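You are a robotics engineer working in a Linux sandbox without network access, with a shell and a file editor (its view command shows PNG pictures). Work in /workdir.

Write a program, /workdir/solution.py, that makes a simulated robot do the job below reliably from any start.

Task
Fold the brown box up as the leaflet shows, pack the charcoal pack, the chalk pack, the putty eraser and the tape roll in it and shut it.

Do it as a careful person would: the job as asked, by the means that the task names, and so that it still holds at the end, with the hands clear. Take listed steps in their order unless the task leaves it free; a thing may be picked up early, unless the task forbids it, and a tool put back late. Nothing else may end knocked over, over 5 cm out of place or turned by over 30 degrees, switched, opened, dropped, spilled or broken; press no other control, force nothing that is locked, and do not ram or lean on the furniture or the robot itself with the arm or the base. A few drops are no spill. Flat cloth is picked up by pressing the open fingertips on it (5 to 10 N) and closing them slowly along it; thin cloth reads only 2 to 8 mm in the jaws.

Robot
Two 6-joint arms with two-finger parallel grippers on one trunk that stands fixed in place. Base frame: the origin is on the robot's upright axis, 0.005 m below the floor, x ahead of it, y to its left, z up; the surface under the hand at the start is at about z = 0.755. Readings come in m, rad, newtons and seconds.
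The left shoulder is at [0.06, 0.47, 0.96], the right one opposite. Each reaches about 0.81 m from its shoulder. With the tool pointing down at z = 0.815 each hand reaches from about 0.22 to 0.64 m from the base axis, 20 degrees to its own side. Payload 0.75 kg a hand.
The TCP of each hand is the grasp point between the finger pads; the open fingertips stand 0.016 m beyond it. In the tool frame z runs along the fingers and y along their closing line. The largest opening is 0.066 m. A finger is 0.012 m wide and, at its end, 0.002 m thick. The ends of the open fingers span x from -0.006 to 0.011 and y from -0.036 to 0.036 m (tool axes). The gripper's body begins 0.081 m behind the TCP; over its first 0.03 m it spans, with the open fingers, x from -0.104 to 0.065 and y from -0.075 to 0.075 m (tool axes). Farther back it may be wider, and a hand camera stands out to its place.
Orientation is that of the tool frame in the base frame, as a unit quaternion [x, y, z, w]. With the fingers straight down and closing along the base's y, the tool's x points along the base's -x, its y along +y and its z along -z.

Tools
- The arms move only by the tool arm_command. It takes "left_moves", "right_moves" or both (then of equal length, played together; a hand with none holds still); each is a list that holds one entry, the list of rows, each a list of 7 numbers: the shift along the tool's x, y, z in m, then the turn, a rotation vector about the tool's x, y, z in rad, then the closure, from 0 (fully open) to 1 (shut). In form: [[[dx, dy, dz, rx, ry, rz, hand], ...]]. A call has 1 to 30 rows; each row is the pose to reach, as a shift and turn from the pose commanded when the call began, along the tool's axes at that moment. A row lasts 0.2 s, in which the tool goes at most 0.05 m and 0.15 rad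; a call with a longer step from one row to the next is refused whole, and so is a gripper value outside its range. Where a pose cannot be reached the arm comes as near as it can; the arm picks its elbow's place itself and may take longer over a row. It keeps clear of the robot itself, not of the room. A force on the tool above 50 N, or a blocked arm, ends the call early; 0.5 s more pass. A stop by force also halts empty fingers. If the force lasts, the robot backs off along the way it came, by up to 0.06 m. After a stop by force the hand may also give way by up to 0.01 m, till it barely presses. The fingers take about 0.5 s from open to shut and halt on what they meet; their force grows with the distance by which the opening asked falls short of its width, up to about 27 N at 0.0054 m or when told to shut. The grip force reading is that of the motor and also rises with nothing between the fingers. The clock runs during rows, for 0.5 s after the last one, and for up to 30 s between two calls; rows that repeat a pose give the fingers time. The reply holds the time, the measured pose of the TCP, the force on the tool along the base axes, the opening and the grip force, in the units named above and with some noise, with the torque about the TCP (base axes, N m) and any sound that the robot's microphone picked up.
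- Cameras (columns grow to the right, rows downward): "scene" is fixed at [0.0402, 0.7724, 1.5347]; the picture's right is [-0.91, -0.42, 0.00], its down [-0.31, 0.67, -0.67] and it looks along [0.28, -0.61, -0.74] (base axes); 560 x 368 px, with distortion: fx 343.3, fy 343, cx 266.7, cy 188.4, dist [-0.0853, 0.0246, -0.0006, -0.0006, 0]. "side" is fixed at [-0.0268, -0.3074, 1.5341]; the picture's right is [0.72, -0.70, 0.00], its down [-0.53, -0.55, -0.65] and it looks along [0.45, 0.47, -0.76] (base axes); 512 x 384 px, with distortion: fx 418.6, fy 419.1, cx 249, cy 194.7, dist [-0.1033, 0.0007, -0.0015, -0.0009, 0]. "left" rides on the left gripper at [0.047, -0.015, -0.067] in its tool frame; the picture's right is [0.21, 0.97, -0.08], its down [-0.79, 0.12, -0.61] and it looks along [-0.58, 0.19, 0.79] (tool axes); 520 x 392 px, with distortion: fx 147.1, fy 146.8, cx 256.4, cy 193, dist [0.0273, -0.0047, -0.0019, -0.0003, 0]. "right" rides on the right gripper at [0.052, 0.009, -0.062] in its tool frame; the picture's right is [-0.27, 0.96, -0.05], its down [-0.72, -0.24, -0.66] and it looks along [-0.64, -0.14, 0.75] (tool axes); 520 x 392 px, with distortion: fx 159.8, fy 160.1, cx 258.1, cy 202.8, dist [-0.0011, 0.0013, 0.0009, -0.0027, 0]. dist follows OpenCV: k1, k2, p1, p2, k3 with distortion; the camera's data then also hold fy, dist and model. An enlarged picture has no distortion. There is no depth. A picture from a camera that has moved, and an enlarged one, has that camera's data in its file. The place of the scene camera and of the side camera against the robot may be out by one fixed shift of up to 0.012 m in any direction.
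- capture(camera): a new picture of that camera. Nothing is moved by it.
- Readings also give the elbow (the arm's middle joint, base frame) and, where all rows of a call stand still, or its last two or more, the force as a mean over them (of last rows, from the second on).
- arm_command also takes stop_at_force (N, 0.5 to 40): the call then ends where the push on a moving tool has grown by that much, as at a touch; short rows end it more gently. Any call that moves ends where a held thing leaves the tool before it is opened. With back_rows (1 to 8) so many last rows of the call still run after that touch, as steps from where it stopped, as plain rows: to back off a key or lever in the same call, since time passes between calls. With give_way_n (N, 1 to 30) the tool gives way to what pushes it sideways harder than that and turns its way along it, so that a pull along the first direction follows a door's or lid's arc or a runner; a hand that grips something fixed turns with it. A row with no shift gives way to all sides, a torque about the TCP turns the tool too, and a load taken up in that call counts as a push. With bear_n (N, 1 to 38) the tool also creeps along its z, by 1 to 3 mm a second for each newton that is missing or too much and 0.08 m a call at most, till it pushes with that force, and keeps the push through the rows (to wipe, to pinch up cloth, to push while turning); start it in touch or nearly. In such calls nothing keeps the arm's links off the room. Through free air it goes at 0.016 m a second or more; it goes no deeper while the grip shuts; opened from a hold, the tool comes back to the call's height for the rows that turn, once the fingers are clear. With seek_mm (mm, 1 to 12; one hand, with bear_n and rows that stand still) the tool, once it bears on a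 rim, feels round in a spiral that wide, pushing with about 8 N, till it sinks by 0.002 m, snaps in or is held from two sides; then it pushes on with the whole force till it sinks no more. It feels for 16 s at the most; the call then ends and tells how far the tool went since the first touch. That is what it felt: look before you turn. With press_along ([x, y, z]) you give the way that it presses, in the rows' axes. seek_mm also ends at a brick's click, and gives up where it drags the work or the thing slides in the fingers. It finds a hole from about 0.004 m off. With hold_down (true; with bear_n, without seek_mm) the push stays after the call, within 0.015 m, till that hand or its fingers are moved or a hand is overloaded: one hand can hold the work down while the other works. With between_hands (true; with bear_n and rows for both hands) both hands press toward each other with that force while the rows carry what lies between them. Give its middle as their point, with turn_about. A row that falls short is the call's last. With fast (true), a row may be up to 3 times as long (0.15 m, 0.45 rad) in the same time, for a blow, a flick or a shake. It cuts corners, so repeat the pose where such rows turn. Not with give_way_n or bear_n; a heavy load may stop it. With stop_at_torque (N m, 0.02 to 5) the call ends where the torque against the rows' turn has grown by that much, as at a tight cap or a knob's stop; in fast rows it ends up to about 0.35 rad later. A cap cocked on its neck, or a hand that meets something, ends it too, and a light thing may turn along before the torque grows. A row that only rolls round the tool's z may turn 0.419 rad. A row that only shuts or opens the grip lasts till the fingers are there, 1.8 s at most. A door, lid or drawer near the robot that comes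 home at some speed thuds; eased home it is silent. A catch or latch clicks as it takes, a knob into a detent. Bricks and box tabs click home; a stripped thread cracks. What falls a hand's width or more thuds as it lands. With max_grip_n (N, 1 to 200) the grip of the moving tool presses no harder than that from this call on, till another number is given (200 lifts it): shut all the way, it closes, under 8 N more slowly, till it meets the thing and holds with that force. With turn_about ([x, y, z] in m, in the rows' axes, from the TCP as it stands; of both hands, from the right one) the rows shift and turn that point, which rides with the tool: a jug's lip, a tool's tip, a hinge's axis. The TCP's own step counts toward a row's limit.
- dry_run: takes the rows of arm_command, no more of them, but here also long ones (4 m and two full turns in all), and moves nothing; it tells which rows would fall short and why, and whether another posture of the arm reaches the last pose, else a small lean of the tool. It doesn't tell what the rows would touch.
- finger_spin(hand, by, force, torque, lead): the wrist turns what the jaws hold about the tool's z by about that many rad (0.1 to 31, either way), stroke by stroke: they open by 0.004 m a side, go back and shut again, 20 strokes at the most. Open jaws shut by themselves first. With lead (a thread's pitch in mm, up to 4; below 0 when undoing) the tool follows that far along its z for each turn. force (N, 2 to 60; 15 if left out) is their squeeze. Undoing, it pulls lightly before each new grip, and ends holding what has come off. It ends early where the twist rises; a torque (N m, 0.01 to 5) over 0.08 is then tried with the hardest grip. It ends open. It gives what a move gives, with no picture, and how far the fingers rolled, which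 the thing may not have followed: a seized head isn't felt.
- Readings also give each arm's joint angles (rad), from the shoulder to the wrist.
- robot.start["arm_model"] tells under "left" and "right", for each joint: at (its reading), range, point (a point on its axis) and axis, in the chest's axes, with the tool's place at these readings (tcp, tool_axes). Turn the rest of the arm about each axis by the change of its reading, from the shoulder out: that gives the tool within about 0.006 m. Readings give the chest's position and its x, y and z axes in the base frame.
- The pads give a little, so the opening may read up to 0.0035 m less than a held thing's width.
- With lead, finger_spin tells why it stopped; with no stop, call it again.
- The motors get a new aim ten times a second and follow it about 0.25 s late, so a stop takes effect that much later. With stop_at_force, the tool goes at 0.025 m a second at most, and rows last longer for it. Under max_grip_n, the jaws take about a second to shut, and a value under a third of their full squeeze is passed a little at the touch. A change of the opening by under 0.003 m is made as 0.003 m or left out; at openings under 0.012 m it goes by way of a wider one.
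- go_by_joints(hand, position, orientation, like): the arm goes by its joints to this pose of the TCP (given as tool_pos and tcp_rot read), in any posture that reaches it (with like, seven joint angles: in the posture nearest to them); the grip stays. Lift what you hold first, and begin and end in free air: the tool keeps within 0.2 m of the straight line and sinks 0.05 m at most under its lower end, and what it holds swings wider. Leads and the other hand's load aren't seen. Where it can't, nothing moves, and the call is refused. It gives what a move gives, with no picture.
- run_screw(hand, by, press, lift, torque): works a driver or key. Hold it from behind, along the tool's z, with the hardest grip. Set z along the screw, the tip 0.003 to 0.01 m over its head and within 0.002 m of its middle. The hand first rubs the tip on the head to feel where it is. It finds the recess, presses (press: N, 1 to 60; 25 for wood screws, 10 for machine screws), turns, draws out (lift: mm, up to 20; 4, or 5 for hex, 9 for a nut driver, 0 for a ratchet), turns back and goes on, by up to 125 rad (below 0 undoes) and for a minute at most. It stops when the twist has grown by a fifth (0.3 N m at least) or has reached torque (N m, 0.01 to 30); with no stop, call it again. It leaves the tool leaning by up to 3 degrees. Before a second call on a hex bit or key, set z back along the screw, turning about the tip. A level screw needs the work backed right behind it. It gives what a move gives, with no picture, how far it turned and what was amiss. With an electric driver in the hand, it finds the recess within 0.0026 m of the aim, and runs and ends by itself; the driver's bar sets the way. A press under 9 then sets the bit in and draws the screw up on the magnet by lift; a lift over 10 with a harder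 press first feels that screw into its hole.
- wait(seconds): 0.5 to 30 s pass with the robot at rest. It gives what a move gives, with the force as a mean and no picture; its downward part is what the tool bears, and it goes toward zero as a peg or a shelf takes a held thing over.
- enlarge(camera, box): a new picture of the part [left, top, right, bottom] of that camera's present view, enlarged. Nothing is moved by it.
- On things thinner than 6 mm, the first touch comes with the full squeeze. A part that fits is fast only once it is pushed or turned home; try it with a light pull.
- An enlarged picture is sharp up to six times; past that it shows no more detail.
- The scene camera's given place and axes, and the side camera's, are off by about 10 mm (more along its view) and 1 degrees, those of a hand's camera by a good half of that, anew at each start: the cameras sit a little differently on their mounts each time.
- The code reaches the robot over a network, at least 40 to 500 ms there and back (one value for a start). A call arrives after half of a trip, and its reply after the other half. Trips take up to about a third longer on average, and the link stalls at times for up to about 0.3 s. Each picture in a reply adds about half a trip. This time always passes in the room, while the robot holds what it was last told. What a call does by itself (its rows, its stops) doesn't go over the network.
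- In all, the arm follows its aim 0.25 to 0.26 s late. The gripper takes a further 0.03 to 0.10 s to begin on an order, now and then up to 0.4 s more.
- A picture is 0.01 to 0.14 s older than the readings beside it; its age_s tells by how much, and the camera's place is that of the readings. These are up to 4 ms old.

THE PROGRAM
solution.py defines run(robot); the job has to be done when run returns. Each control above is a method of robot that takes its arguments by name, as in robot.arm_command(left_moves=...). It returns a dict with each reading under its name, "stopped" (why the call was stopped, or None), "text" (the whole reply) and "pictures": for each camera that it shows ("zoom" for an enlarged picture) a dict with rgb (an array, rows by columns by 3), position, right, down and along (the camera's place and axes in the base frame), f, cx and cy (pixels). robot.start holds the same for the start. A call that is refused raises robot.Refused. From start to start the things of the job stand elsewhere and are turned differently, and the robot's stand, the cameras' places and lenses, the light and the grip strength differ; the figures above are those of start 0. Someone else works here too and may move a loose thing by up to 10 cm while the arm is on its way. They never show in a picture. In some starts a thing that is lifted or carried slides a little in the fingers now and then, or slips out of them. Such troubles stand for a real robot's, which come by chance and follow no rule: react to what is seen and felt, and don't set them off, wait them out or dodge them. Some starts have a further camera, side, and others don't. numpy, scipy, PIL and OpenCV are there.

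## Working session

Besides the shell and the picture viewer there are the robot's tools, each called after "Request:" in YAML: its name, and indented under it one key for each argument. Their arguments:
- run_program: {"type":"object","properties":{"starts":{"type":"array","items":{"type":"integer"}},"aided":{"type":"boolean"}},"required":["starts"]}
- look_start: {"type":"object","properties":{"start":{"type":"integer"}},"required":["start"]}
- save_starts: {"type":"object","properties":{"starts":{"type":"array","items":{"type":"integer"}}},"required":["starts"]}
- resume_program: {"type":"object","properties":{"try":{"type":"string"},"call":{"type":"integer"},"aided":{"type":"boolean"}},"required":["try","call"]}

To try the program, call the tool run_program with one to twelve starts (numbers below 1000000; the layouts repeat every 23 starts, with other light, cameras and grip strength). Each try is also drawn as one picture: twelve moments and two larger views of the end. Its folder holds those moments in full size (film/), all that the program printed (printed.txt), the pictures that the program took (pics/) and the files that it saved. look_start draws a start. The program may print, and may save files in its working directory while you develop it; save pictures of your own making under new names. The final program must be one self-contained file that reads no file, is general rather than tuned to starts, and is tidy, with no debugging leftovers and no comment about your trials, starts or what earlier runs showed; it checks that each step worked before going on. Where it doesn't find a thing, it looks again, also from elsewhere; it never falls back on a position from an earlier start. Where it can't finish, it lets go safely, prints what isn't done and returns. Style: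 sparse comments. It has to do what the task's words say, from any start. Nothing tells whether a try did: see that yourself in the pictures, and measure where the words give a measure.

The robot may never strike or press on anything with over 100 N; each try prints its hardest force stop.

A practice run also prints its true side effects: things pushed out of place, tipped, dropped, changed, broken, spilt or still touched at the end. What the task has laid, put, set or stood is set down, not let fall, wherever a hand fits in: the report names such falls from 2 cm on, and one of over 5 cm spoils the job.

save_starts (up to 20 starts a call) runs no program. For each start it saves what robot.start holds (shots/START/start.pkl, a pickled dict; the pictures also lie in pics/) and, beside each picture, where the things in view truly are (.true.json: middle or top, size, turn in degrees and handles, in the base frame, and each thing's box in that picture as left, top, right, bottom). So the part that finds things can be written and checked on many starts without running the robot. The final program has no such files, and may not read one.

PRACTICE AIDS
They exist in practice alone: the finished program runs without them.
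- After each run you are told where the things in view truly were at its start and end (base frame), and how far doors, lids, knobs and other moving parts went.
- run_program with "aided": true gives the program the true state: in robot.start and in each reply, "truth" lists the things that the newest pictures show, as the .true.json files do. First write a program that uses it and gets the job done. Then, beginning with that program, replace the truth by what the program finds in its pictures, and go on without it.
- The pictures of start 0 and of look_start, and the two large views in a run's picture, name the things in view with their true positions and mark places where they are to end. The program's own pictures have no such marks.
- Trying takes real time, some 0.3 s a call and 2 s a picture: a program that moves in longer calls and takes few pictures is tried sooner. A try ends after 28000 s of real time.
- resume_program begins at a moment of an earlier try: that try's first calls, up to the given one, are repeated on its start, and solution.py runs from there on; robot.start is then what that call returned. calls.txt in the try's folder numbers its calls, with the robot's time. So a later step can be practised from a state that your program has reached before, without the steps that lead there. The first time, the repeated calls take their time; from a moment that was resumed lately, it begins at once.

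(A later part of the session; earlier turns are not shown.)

```bash
cd /workdir && ls && wc -l src/*.py
```

```text
a1.py
a2.py
a3.py
a4.py
a5.py
a6.py
a7.py
a8.py
a9.py
build.py
d2.py
dump.py
ed.py
fits.pkl
last.sh
layouts.pkl
lib.py
logs.sh
mont.py
off.py
pics
rec.py
rect.py
runs
shots
solution.py
src
src_ctx3
src_ctx4
src_ctx5
start0
t1.py
t2.py
t5.py
t6.py
t7.py
top.py
v
  205 src/arm.py
  179 src/box.py
  168 src/dev.py
   39 src/e1.py
    6 src/e2.py
    3 src/e3.py
  519 src/job.py
  100 src/kin.py
  184 src/plan.py
  228 src/see.py
   56 src/things.py
 1687 total
```

```bash
cd /workdir && cat src/job.py
```

```text
WORK_PLACE = np.array([0.45, 0.18, 0.753])
FRONT_STATION = (0.405, 0.235)
PACK_STATION = (0.40, 0.11)
HAND_CAMERA = np.array([50, 0, -65]) * MM


class Stance:
    """Hand poses across a crease: x into the parent panel, z up from it (mm), roll toward the parent (degrees)."""

    def __init__(self, name, along, flip, tilt):
        self.name, self.along, self.flip, self.tilt = name, along, flip, tilt

    def at(self, box, x, z, roll, gap, finger=1):
        R = rot(EY * roll * DEG) @ rot(EX * self.tilt * DEG) @ np.c_[self.flip * EY, self.flip * EX, -EZ]
        tip = TIP + (EY * finger * self.flip * gap / 2 - EX * 8.5 * np.sign(self.tilt * self.flip)) * MM
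        return box.crease(self.name, self.along) @ pose(R, np.array([x, 0, z]) * MM - R @ tip)

    def gripping(self, box, radius, angle, lag=3):
        return self.at(box, -radius * math.cos(angle * DEG), radius * math.sin(angle * DEG), angle + lag - 90, 0)


def stances(name, places, tilts=(0, 10, -10, 20, -20, 30, -30)):
    return [(abs(along - places[0]) / 300 + abs(tilt) / 60, Stance(name, along, flip, tilt)) for along in places for flip in (1, -1) for tilt in tilts]


def endwise(box, name, along, end, radius, angle, flip):
    """Hand pose that holds a panel by one end, the fingers lying along the crease."""
    R = rot(EY * angle * DEG)
    y, z = flip * R[:, 2], -end * EY
    tool = np.c_[np.cross(y, z), y, z]
    return box.crease(name, along) @ pose(tool, -R[:, 0] * radius * MM - tool @ TIP)


class Watcher(Mover):
    """Keeps track of the box and the things."""

    def __init__(self, robot):
        super().__init__(robot)
        self.fixed = {n: View(p, np.zeros(6)) for n, p in robot.start['pictures'].items() if n in ('scene', 'side')}
        self.edge = None

    def at(self, u, v, w=0):
        return apply(self.box.T, np.array([u, v, w]) * MM)

    def way(self, u, v, w=0):
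        return self.box.T[:3, :3] @ [u, v, w]

    def blockers(self):
        return np.vstack([self.left.blockers(), self.right.blockers()])

    def snapshot(self, arm):
        return View(self.rig.robot.capture(camera=arm.name)['pictures'][arm.name], arm.mount, arm, self.blockers())

    def overviews(self, centre, radius):
        views = []
        for name, cam in self.fixed.items():
            size = np.array(cam.rgb.shape[1::-1])
            middle = np.clip(cam.project(centre), 20, size - 20)
            half = radius / np.linalg.norm(centre - cam.T[:3, 3]) * cam.focal * [1, 0.8]
            window = np.r_[np.maximum(middle - half, 0), np.minimum(middle + half, size)].astype(int).tolist()
            views.append(View(self.rig.robot.enlarge(camera=name, box=window)['pictures']['zoom'], cam.mount, None, self.blockers()))
        return views

    def view_from(self, arm, target, bearing, distance=0.22, slant=25):
        """Takes a hand picture of the target from about this bearing (degrees)."""
        def station(option):
            turn, slant, distance = option
            way = rot(EZ * (bearing + turn) * DEG) @ EX
            T = hand_pose(target, np.cross(way, EZ), way * (slant - 10) * DEG)
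            eye = target + distance * (math.sin(slant * DEG) * way + math.cos(slant * DEG) * EZ)
            return [pose(T[:3, :3], eye - T[:3, :3] @ HAND_CAMERA)]

        options = [(abs(turn) / 100 + abs(more) / 60 + 6 * far, (turn, slant + more, distance + far))
                   for turn in range(-180, 180, 20) for more in (0, -15, 15, 30) for far in (0, 0.05, 0.1, 0.18)]
        self.travel(arm, station(self.choose(arm, options, station, touching=False))[0], FULL_GAP)
        return self.snapshot(arm)

    def wake(self):
        for arm in (self.left, self.right):
            self.rig.anchor(arm, pose(np.diag([-1., 1, -1]), arm.read[:3, 3] + 0.01 * EZ))

    def find_blank(self):
        guess = self.box = Box(pose(None, WORK_PLACE))
        self.park(self.right)
        for bearing, shift in ((180, 0), (120, 0.12), (200, -0.12)):
            views = [self.view_from(self.left, WORK_PLACE + (0.06 + shift) * EY, bearing, 0.42, 15)] + self.overviews(WORK_PLACE, 0.55)
            scores, boxes = zip(*[search(v, guess, (0.17, 0.28), 60 * DEG, 14 * MM) for v in views])
            if max(scores) > 0.55:
                self.box = boxes[0 if scores[0] > 0.55 else np.argmax(scores)]
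                return views
        raise Trouble('the flat box is not to be seen')

    def survey(self):
        views = self.find_blank()
        for arm, stations in ((self.left, ((0, 150, 100, 25), (-90, 120, 170, 40), (80, 130, -130, 10), (90, -110, 140, 35), (-90, -110, 60, 15),
                                           (-100, 100, -100, 30), (0, -130, 100, -15), (0, 280, -150, 30))),
                              (self.right, ((-40, -140, -100, 45), (-90, -110, -170, 35), (0, -290, -60, 20), (40, -290, -150, 25), (-60, -290, 150, 10)))):
            views += [self.view_from(arm, self.at(u, v), bearing, 0.22, slant) for u, v, bearing, slant in stations]
            self.park(arm)
        views += [self.snapshot(self.right)] + self.overviews(self.at(0, 0), 0.4)
        self.box = calibrate(views, self.box)
        self.edge = find_table_edge(views, self.box)
        self.board = find_board(views, self.box)
        touches = []
        for arm, spots in ((self.right, ((-75, -150), (30, -150), (-75, -40))), (self.left, ((-75, -120), (75, -120), (75, 120), (-75, 120)))):
            for u, v in spots:
                options = [(abs(turn) / 900, self.leaning(arm, self.at(u, v, 1.5), turn)) for turn in (0, 90, -90)]
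                for T in self.ranked(arm, options, lambda T: [T, raised(T, 50)], 0):
                    touches.append(self.touch(arm, T))
                    break
            self.park(arm)
        self.box = calibrate(views, self.box, touches)
        return views

    def look(self, creases, target=None):
        """Measures the box's place and these creases (name: expected angle, and by how much it may differ)."""
        self.box = self.box.bent({k: angle for k, (angle, _) in creases.items()})
        if target is None:
            target = np.mean([self.box.point(k, *PANELS[k][3].mean(0) / MM) for k in creases or ['base']], 0)
        views = [self.view_from(self.left, target, bearing) for bearing in (215, 125)]
        views += self.overviews(self.at(0, 50, 30), 0.28)
        self.box = track(views, self.box, {k: spread for k, (_, spread) in creases.items()})
        return views

    def station(self, wish):
        """The place nearest to the wished one where the box stands on the table, clear of the board."""
        P = apply(inv(self.box.T), placed(self.box.frames()[EDGE_PANEL], EDGE_POINT))[::4]
        corners = np.array([(-91.5, -96.5, 0), (-91.5, 96.5, 0)]) * MM
        options = [(x, y, yaw) for x in np.arange(-0.01, 0.12, 0.005) for y in np.arange(0, 0.25, 0.005) for yaw in range(-15, 16, 5)]
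        for x, y, yaw in sorted(options, key=lambda o: math.hypot(1.5 * o[0], o[1], 0.002 * o[2])):
            T = pose(rot(EZ * yaw * DEG), [wish[0] + x, wish[1] + y, self.box.T[2, 3]])
            near = apply(T, corners)
            if (near[:, 0] - self.edge[0] - self.edge[1] * near[:, 1]).min() > 4 * MM and self.board_distance(apply(T, P)) > 22 * MM:
                return T
        return self.box.T

    def board_distance(self, points):
        return solid_distance(self.board.T[None], -self.board.size[None] / 2, self.board.size[None] / 2, points).min() if self.board else 1.0


class Job(Watcher):
    def __init__(self, robot):
        super().__init__(robot)
        self.keeps = 0.59

    def dwell(self, seconds):
        self.rig.take(self.rig.robot.wait(seconds=seconds))

    def carry(self, goal, lift=0):
        """Slides the box, held in the left hand, to a better place."""
        start, grip = self.box.T, inv(self.box.T) @ raised(self.left.goal, lift)
        P = apply(inv(start), placed(self.box.frames()[EDGE_PANEL], EDGE_POINT))[::4]
        needed, path = min(self.board_distance(apply(start, P)), 15 * MM), []
        for s in np.linspace(0, 1, 7)[1:]:
            T = blend(start, goal, s)
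            while self.board_distance(apply(T, P)) < needed:
                T[1, 3] += 3 * MM
            path.append(T @ grip)
        self.rig.move(self.left, path, step=8 * MM)
        self.box = Box(goal, self.box.angles)

    def roll_up(self, name, roll, push, lift=0):
        """Turns the left hand, and with it the clamped panel, about the crease, and lets go."""
        arm, rig, C, T = self.left, self.rig, self.box.crease(name), self.left.goal

        def turned(angle, height):
            return raised(turn_about(C[:3, 3], C[:3, 1] * angle * DEG) @ T, height)

        rig.move(arm, [turned(a, lift * min(a / 30, 1)) for a in range(5, roll + 1, 5)], step=5 * MM, push=push, rest=12)
        rig.move(arm, [turned(roll - 18, lift / 2)], step=5 * MM, push=push)
        rig.move(arm, [turned(roll - 20, 2)], 52 * MM, rest=1)
        rig.move(arm, [turned(0, 8), turned(0, 75)])

    def pry(self, name):
        """Lifts a flat side by its back ear, gripped edge to edge with one fingertip in the slit beside the back wall."""
        arm, rig, angle = self.left, self.rig, max(self.box.angles[name], 0) * DEG
        edge = -43 * math.cos(angle) + 3.8 * math.sin(angle)
        gap = 40.2 * math.cos(angle) - 2.3 * math.sin(angle)
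        options = [(cost + (55 - roll) / 60, (s, roll)) for cost, s in stances(name, [112], (0, 6, -6)) for roll in (55, 45, 35, 25)]
        here, there = self.box, Box(self.station(FRONT_STATION))
        s, roll = self.choose(arm, options, lambda o: [o[0].at(box, 0, z, t, gap) for box, z, t in (
            (here, 60, -8), (here, 2, -8), (there, 2, 0), (there, 2, o[1] / 2), (there, 6, o[1]))])
        self.approach(arm, s.at(self.box, edge - 5, -1.5, -8, gap, -1), gap * MM)
        rig.move(arm, [s.at(self.box, edge + 8, -1.5, -8, gap, -1)], step=2 * MM, push=-1 * EZ)
        rig.move(arm, [s.at(self.box, edge + 13, -1.5, 0, gap, -1)], step=2 * MM, push=-5 * EZ, rest=1)
        rig.move(arm, [arm.goal], (gap - 9) * MM, push=-7 * EZ, rest=3, max_grip_n=200)
        across = self.box.crease(name)[:3, 0]
        self.box.T[:3, 3] += across * (14 * MM - arm.error()[:3] @ across)
        if abs(arm.opening / MM - gap + 2) > 2.5:
            rig.move(arm, [raised(arm.goal, 60)], 50 * MM)
            return 0
        self.carry(there.T, 1)
        self.roll_up(name, roll, -2 * EZ, 2)
        return roll

    def lever(self, name):
        """Raises a lifted side further: one fingertip pins the crease, the other clamps the cut edge."""
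        arm, rig, press = self.left, self.rig, -12 * EZ
        x, _, z = apply(inv(self.box.crease(name)), self.box.point(name, name[1] * 136.5, 0)) / MM
        gap = 7 - x + min(z / 6, 3)
        options = [(cost + (50 - roll) / 40, (s, roll)) for cost, s in stances(name, (0, 35, -35, 70, -70)) for roll in (50, 40, 30)]
        s, roll = self.choose(arm, options, lambda o: [o[0].at(self.box, 2, z, t, gap) for z, t in ((60, 0), (2, 0), (2, o[1] / 2), (12, o[1]))])
        self.approach(arm, s.at(self.box, 2, 1.5, -1, gap), gap * MM)
        rig.move(arm, [arm.goal], push=press, rest=1)
        rig.move(arm, [s.at(self.box, 1, 1.5, -1, gap - 9)], (gap - 24) * MM, push=press, rest=3, max_grip_n=9)
        self.roll_up(name, roll, press)
        return self.box.angles[name] + roll

    def bend_over(self, name):
        """Takes a half-raised side between the fingers and bends it well past upright, as it springs back."""
        arm, rig = self.left, self.rig
        options = [(cost + abs(lean - 15) / 30, (s, lean)) for cost, s in stances(name, (0, 35, -35, 70, -70))
                   for lean in (5, 10, 15, 20) if self.box.angles[name] + lean > 60]
        found = next(self.ranked(arm, options, lambda o: [o[0].at(self.box, 2, z, -o[1], 42) for z in (70, 12)]
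                                 + [o[0].gripping(self.box, 16, a) for a in (100, 134)], 30 * MM), None)
        if found is None:
            return self.lever(name)
        s, lean = found
        self.approach(arm, s.at(self.box, 2, 14, -lean, 42), 42 * MM)
        x = 1.5 - 11 * math.tan((lean + 2) * DEG)
        gaps = np.array([30, 24, 18, 14, 10, 6, 3, 0])
        rig.move(arm, [s.at(self.box, x, 11, -lean, max(g, 3)) for g in gaps], gaps * MM, step=2 * MM, rest=2, max_grip_n=22)
        rig.move(arm, [s.gripping(self.box, 11.5, 85)], step=5 * MM)
        self.box = self.box.bent({name: 85})
        self.carry(self.station(FRONT_STATION))
        rig.move(arm, [s.gripping(self.box, 11.5, a, 5) for a in (100, 115, 125, 135)], step=5 * MM)
        self.dwell(10)
        rig.move(arm, [s.gripping(self.box, 11.5, a, 0) for a in (120, 100, 86)], step=5 * MM)
        self.let_go(arm, 36)
        return 135

    def raise_side(self, name):
        for _ in range(12):
            reached = self.pry(name) if self.box.angles[name] < 12 else self.bend_over(name)
            self.look({name: (max(self.keeps * reached, self.box.angles[name]), 14)})
            if reached == 135 and self.box.angles[name] > 66:
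                return
        raise Trouble('a side does not stay up')

    def raise_sides(self):
        first = -1 if self.at(-114, 112)[0] > 0.315 else 1
        for side in (first, -first):
            self.raise_side(('side', side))

    def ridge_holds(self, places, height=47):
        """The side of the shut fingers lies on the doubled front wall; their tips would slide off it."""
        return [(cost + abs(roll + 58) / 60, s.at(self.box, 22, height - 15 * math.tan((66 + roll) * DEG), roll, 0))
                for cost, s in stances('front', places, (0, 12, -12, 24, -24)) for roll in (-45, -52, -58, -66)]

    def flat_holds(self, side):
        arm = self.right
        return [(least / 200 + abs(turn) / 900 + abs(swing) / 300, self.leaning(arm, p, turn, least, rot(EZ * swing * DEG) @ self.toward_shoulder(arm, p)))
                for p in [self.at(side * u, -182, 1.5) for u in (70, 35, 0)]
                for least in (0, 15, 30, 45) for turn in (0, 70, -70, 140, -140) for swing in (0, 40, -40)]

    def steady(self, holds, options, poses_of):
        """Picks one of the options for the left hand, and has the right one hold the box down out of its way."""
        self.park(self.left)
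        option, T = self.choose_both(self.left, options, poses_of, holds, lambda T: [T, raised(T, 50)])
        self.approach(self.right, T, 0)
        self.rig.move(self.right, [T], push=-10 * EZ, rest=1)
        return option

    def withdraw(self, arm):
        self.rise(arm, 50)
        self.park(arm)

    def turn_ear(self, name):
        arm, rig, side = self.left, self.rig, name[1]
        end = side * (1 if name[0] == 'back ear' else -1)
        first, most = self.box.angles[name], min(86 / self.keeps, 155)

        def held(angle, flip, lean, lift=0):
            T = endwise(self.box, name, side * (8 + lift), end, 35, angle, flip)
            tip = apply(T, TIP)
            return hand_pose(tip, T[:3, 1], self.toward_shoulder(arm, tip) * lean * DEG)

        sweep = np.linspace(first, most, 16)
        grip = self.steady(self.flat_holds(-side) if name[0] == 'front ear' else self.ridge_holds((-30, -60)),
                           [(lean / 20, (flip, lean)) for flip in (1, -1) for lean in (0, 5, 10)],
                           lambda g: [held(first, *g, 50)] + [held(a, *g) for a in sweep[::3]])
        self.approach(arm, held(first, *grip), 24 * MM, 45, 18)
        rig.move(arm, [arm.goal], 0, rest=4, max_grip_n=15)
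        rig.move(arm, [held(a, *grip) for a in sweep])
        self.dwell(10)
        rest = most * self.keeps
        rig.move(arm, [held(a, *grip) for a in np.linspace(most, rest + 3, 7)])
        rig.move(arm, [arm.goal], 22 * MM, rest=2)
        self.rise(arm, 55)
        self.withdraw(self.right)
        self.look({name: (rest, 20)})

    def grasp(self, arm, T):
        self.approach(arm, T, 30 * MM, 65, 38)
        self.rig.move(arm, [T], 0, rest=4, max_grip_n=22)
        if not 1 * MM < arm.opening < 13 * MM:
            raise Trouble('a wall of the box is not in the fingers')

    def let_go(self, arm, gap=30):
        self.rig.move(arm, [arm.goal], gap * MM, rest=2)
        self.rise(arm)

    def raise_front(self):
        """The left hand lifts the box by its near side, the right one gets under the front wall and pushes it up."""
        arm, rig, side = self.right, self.rig, ('side', -1)
        arc = [(-108, 4), (-84, 4), (-77, 17), (-62, 39), (-44, 54), (-24, 63), (-8, 64), (5, 63)]

        def path(option):
            s, rolls = option
            poses = [s.at(self.box, x, z, np.interp(x, (-88, 0), rolls), 0) for x, z in arc]
            return [raised(poses[0], 50)] + poses

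        options = [(abs(tilt) / 100 + abs(along + 76) / 200 + abs(a + 45) / 100 + abs(b + 45) / 100, (Stance('front', along, flip, tilt), (a, b)))
                   for along in (-74, -50) for flip in (1, -1) for tilt in (0, 12, -12, 24, -24)
                   for a, b in ((-45, -45), (-35, -45), (-35, -58), (-30, -70))]
        self.park(self.left)
        poses = path(self.choose(arm, options, path, 0))
        s = self.choose(self.left, stances(side, (20, 45, 70)), lambda s: [s.gripping(self.box, r, 85) for r in (80, 22)], 26 * MM,
                        beside=[arm.solve(T) for T in poses])
        self.approach(arm, poses[1], 0)
        self.grasp(self.left, s.gripping(self.box, 22, self.box.angles[side], 0))
        upright = s.gripping(self.box, 22, 88, 3)
        rig.move(self.left, [upright, raised(upright, 28)], step=5 * MM)
        rig.move(arm, poses[2:3], step=5 * MM)
        rig.move(self.left, [upright], step=5 * MM, push=-3 * EZ)
        rig.move(arm, poses[3:], step=5 * MM, push=self.way(0, 2, 0))
        self.dwell(10)
        rig.move(arm, poses[:4:-1] + [backed(poses[5], 45)], step=5 * MM)
        self.park(arm)
        self.let_go(self.left)
        self.look({'front': (54, 8), 'top': (3, 5), 'inner': (0, 3)})

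    def curled(self, angles):
        return self.box.bent(dict(zip(('front', 'top', 'inner'), angles)))

    def crease_inner(self):
        """Bends the inner wall on its own crease; only pushed, it would give at the wall's top instead."""
        arm, rig = self.left, self.rig
        rest = np.array([self.box.angles[k] for k in ('front', 'top', 'inner')])
        front, top = min(rest[0], 30), rest[1] + 11

        def path(option):
            s, most = option
            stages = [rest + [0, 0, max(70 - rest.sum(), 0)], (front + 8, top, 50), (front, top, 75), (front, top, most - front - top)]
            poses = [s.gripping(self.curled(a), 11, a[2], 6 * (a[2] > 45)) for a in stages]
            return [backed(poses[0], 48)] + poses

        options = [(cost + (148 - most) / 20, (s, most)) for cost, s in stances('inner', (0, 15, -15)) for most in (148, 143, 138, 133)]
        s, most = self.choose(arm, options, path, 10 * MM, box=self.curled((0, 0, 0)))
        poses = path((s, most))
        self.travel(arm, poses[0], 36 * MM)
        rig.settle(arm, 1.5 * MM)
        rig.move(arm, poses[1:2], step=5 * MM)
        rig.move(arm, poses[1:2], 0, rest=5, max_grip_n=22)
        rig.move(arm, poses[2:], step=5 * MM, push=-5 * EZ)
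        rig.settle(arm, 2 * MM)
        self.dwell(10)
        inner = self.keeps * (most - front - top)
        rig.move(arm, [s.gripping(self.curled((*rest[:2], inner)), 11, inner, 0)], step=5 * MM)
        rig.move(arm, [arm.goal], 30 * MM, rest=2)
        rig.move(arm, [backed(arm.goal, 50)])
        self.look({'front': (rest[0] - 3, 6), 'top': (rest[1], 4), 'inner': (inner, 10)})

    def lock_front(self):
        arm, rig = self.left, self.rig
        rest = np.array([self.box.angles[k] for k in ('front', 'top', 'inner')])

        def astride(s, angles, radius=36, roll=13, slack=0):
            """The inner fingertip on the inner wall, the outer finger on the front wall's upper edge."""
            box, r = self.curled(angles), roll * DEG
            tip, edge = apply(inv(box.crease('front')), np.array([box.point('inner', 0, -148.5 - radius, -1.5), box.point('front', 0, -142, -1.5)])) / MM
            dx, dz = tip[0] - edge[0], edge[2] - tip[2]
            gap = dx * math.cos(r) + dz * math.sin(r) - 0.123 * max(0, dz * math.cos(r) - dx * math.sin(r)) + slack
            return s.at(box, tip[0], tip[2], roll, gap), gap * MM

        def follow(*stages, **options):
            poses, gaps = zip(*[astride(s, *stage) for stage in stages])
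            rig.move(arm, poses, gaps, step=3 * MM, **options)

        first, last = (rest - [0, 0, 14], 36, -18, 28), (90, 57, 123)
        self.park(arm)
        s, ridge = self.choose_both(arm, stances('front', (20, 40, 60)), lambda s: [raised(astride(s, *first)[0], 30), astride(s, last, 35, 3)[0]],
                                    self.ridge_holds([-70], 52), lambda T: [raised(T, 40), T], slice(1, 2), self.curled(last))
        self.approach(arm, *astride(s, *first), 30)
        follow((rest + [8, 2, 6], 36, -18, 18), (rest + [15, 4, 12], 35, -18, 10), ((73, 11, 77), 34, -18, 2), push=-1.5 * EZ, max_grip_n=18)
        follow(((82, 13, 84), 35, -16), ((90, 15, 93), 36, -8), ((90, 20, 104), 37, 0), push=-4 * EZ)
        for stage in (((90, 25, 112), 37, 8), ((90, 30, 120), 38, 13)):
            for force in (5, 8, 12):
                follow(stage, push=-force * EZ, rest=1)
                if arm.error()[2] > -3.5 * MM:
                    break
        follow(((90, 45, 122), 36, 13, -2), (last, 35, 13, -8), push=-3 * EZ, rest=3)
        self.box, rig.heard = self.curled(last), ''
        for force in (6, 10, 15, 22):
            rig.move(arm, [astride(s, last, 35, 3)[0]], 2 * MM, step=2 * MM, push=-4 * EZ, rest=3, max_grip_n=force)
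            if arm.opening < 10.3 * MM:
                break
        rig.move(arm, [arm.goal], push=-4 * EZ, rest=1, max_grip_n=6)
        self.approach(self.right, raised(ridge, 8), 0, 30, 4)
        for force in range(12, 61, 6):
            rig.move(self.right, [ridge], step=3 * MM, push=force * self.way(0, 0.2, -1), rest=2)
            if 'click' in rig.heard or np.linalg.norm(self.right.force) > 40 or self.right.error()[2] > 15 * MM:
                break
        if 'click' in rig.heard:
            rig.move(arm, [arm.goal], 24 * MM, rest=3)
        rig.move(self.right, [ridge], push=-10 * EZ)
        self.withdraw(self.right)
        rig.move(arm, [s.at(self.box, 40, 20, 0, 60)], 60 * MM, step=3 * MM, rest=2)
        self.rise(arm, 70)
        if 'click' not in rig.heard:
            self.look({'front': (55, 12), 'top': (40, 15), 'inner': (70, 12)})
            raise Trouble('the tabs of the front wall did not click')
        self.box = self.box.bent({(name, side): 89 for name in ('side', 'front ear') for side in (-1, 1)})
        self.look({'front': (89.5, 1), 'top': (88, 2), 'inner': (91, 2)})

    def raise_back(self):
        """Tips the box over its back crease by the front wall, so that the table bends the back wall up."""
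        arm, rig = self.left, self.rig

        def tipped(s, box, angle):
            C = box.crease('back')
            return raised(turn_about(C[:3, 3], -C[:3, 1] * angle * DEG) @ s.gripping(box, 16, 90, min(angle / 3, 6)) @ pose(None, s.flip * 3.5 * MM * EY), 3)

        here = self.box
        options = [(cost + abs(y - PACK_STATION[1]) * 8 + (88 - most) / 30, (s, there, most)) for y in PACK_STATION[1] + np.array([0, 0.04, 0.08, 0.13])
                   for there in [Box(self.station((PACK_STATION[0], y)), here.angles)] for cost, s in stances('front', [0], (0, 10, -10)) for most in (88, 78, 68)]
        s, there, most = self.choose(arm, options, lambda o: [raised(tipped(o[0], here, 0), 60)] + [tipped(o[0], o[1], a) for a in np.linspace(0, o[2], 5)],
                                     20 * MM, Box(here.T))
        self.grasp(arm, raised(tipped(s, here, 0), -3))
        self.carry(there.T)
        rig.move(arm, [tipped(s, there, a) for a in np.linspace(0, most, 12)], max_grip_n=200)
        self.dwell(10)
        rig.move(arm, [tipped(s, there, a) for a in np.linspace(most, 0, 12)])
        rig.move(arm, [raised(arm.goal, -4)], step=2 * MM, push=-2 * EZ)
        self.let_go(arm)
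        self.look({'back': (self.keeps * most - 17, 8), 'lid': (0, 3)}, self.at(0, 60, 30))

    def pinch(self, T, gap=30, short=32):
        """Slides the left hand's fingers over a panel's edge and shuts them."""
        arm, rig = self.left, self.rig
        self.travel(arm, backed(T, short), gap * MM)
        rig.settle(arm, 1.5 * MM)
        rig.move(arm, [T], step=4 * MM)
        rig.settle(arm, 1.5 * MM)
        rig.move(arm, [T], 0, rest=5, max_grip_n=22)
        if not 1 * MM < arm.opening < 8 * MM:
            raise Trouble('a panel of the box is not in the fingers')

    def unpinch(self):
        self.rig.move(self.left, [self.left.goal], 26 * MM, rest=2)
        self.rig.move(self.left, [backed(self.left.goal, 35)])

    def start_wing(self, name):
        """Takes a flat wing by its end while the lid stands in the air, and turns it up."""
        def path(option):
            s, lead = option
            poses = [s.gripping(self.box, 22, self.box.angles[name], lead)] + [s.gripping(self.box, 22, a, 6) for a in (45, 70, 90, 105)]
            return [backed(poses[0], 36)] + poses

        options = [(abs(tilt - 75) / 100 + lead / 50, (Stance(name, 60, flip, tilt * name[1]), lead))
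                   for flip in (1, -1) for tilt in (85, 75, 65, 55) for lead in (0, 12, 24)]
        poses = path(self.steady(self.ridge_holds((-30, -60)), options, path))
        self.pinch(poses[1], 30, 36)
        self.rig.move(self.left, poses[2:], step=5 * MM)
        self.dwell(5)
        self.rig.move(self.left, [poses[3]], step=5 * MM)
        self.unpinch()
        self.withdraw(self.right)
        self.look({'back': (self.box.angles['back'], 4), name: (self.keeps * 107, 12)})

    def fold_flat(self, name, most, places):
        """Lays the lid on the table and bends a wing or the flap far over, as it springs back."""
        arm, rig, flat = self.left, self.rig, self.box.bent({'back': 0, 'lid': 0})

        def path(option):
            s, lead, last = option
            first = s.gripping(self.box, 24, self.box.angles[name], lead)
            return ([backed(first, 32), first, s.gripping(self.box, 24, 80)] + [s.gripping(flat, 24, a, 6) for a in (95, 112, last - 6)]
                    + [s.gripping(flat, 24, a, last - a) for a in np.linspace(last - 6, most, 4)[1:]])

        options = [(cost + abs(lead - 10) / 60 + (136 - last) / 20, (s, lead, last))
                   for cost, s in stances(name, places, (0, 10, -10, 20, -20)) for lead in (0, 10, 20, 30) for last in (136, 130)]
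        option = self.choose(arm, options, path, 10 * MM, flat.bent({name: 0}))
        poses = path(option)
        self.pinch(poses[1])
        rig.move(arm, poses[2:6], step=5 * MM, push=-2 * EZ)
        rig.move(arm, poses[6:], step=3 * MM, push=-12 * EZ, rest=1, max_grip_n=12)
        self.dwell(10)
        rest = self.keeps * most
        rig.move(arm, [poses[5], poses[4], option[0].gripping(self.box.bent({'back': self.box.angles['back'] - 1}), 24, rest + 2, 0)], step=5 * MM)
        self.unpinch()
        self.look({'back': (self.box.angles['back'], 4), name: (rest, 8)})

    def shut(self):
        arm, rig, first = self.left, self.rig, self.box.angles['back'] + self.box.angles['lid']

        def pushing(s, angle, off=0):
            box = self.box.bent({'back': min(angle, 90), 'lid': max(angle - 90, 0)})
            x, _, z = apply(inv(box.crease('back')), box.point('lid', 0, 300, -1.5 - off)) / MM
            return s.at(box, x, z, np.interp(angle, (25, 90, 180), (-62, -38, -15)), 0)

        stops = [(cost + abs(roll + 35) / 60, s.at(self.box, -5, 22, roll, 0)) for cost, s in stances('front', (0, -25)) for roll in (-35, -45, -55)]
        self.park(arm)
        s, stop = self.choose_both(arm, stances('back', [0]), lambda s: [backed(pushing(s, first, 22), 35)] + [pushing(s, a) for a in (45, 90, 135, 180)],
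                                   stops, lambda T: [T, raised(T, 50)], box=Box(self.box.T))
        self.approach(self.right, stop, 0)
        self.travel(arm, backed(pushing(s, first, 22), 35), 0)
        rig.move(arm, [pushing(s, first, 22)] + [pushing(s, a) for a in np.linspace(first, 90, 7)])
        for a in (110, 130, 140, 150, 160, 166, 170, 174, 178, 180):
            rig.move(arm, [pushing(s, a)], step=5 * MM, rest=1)
        for f in (4, 8, 14):
            rig.move(arm, [pushing(s, 180)], push=-f * EZ, rest=1)
        self.dwell(10)
        for a in (178, 172, 160, 150, 140):
            rig.move(arm, [pushing(s, a)], step=5 * MM, rest=1)
        self.withdraw(arm)
        self.withdraw(self.right)
```

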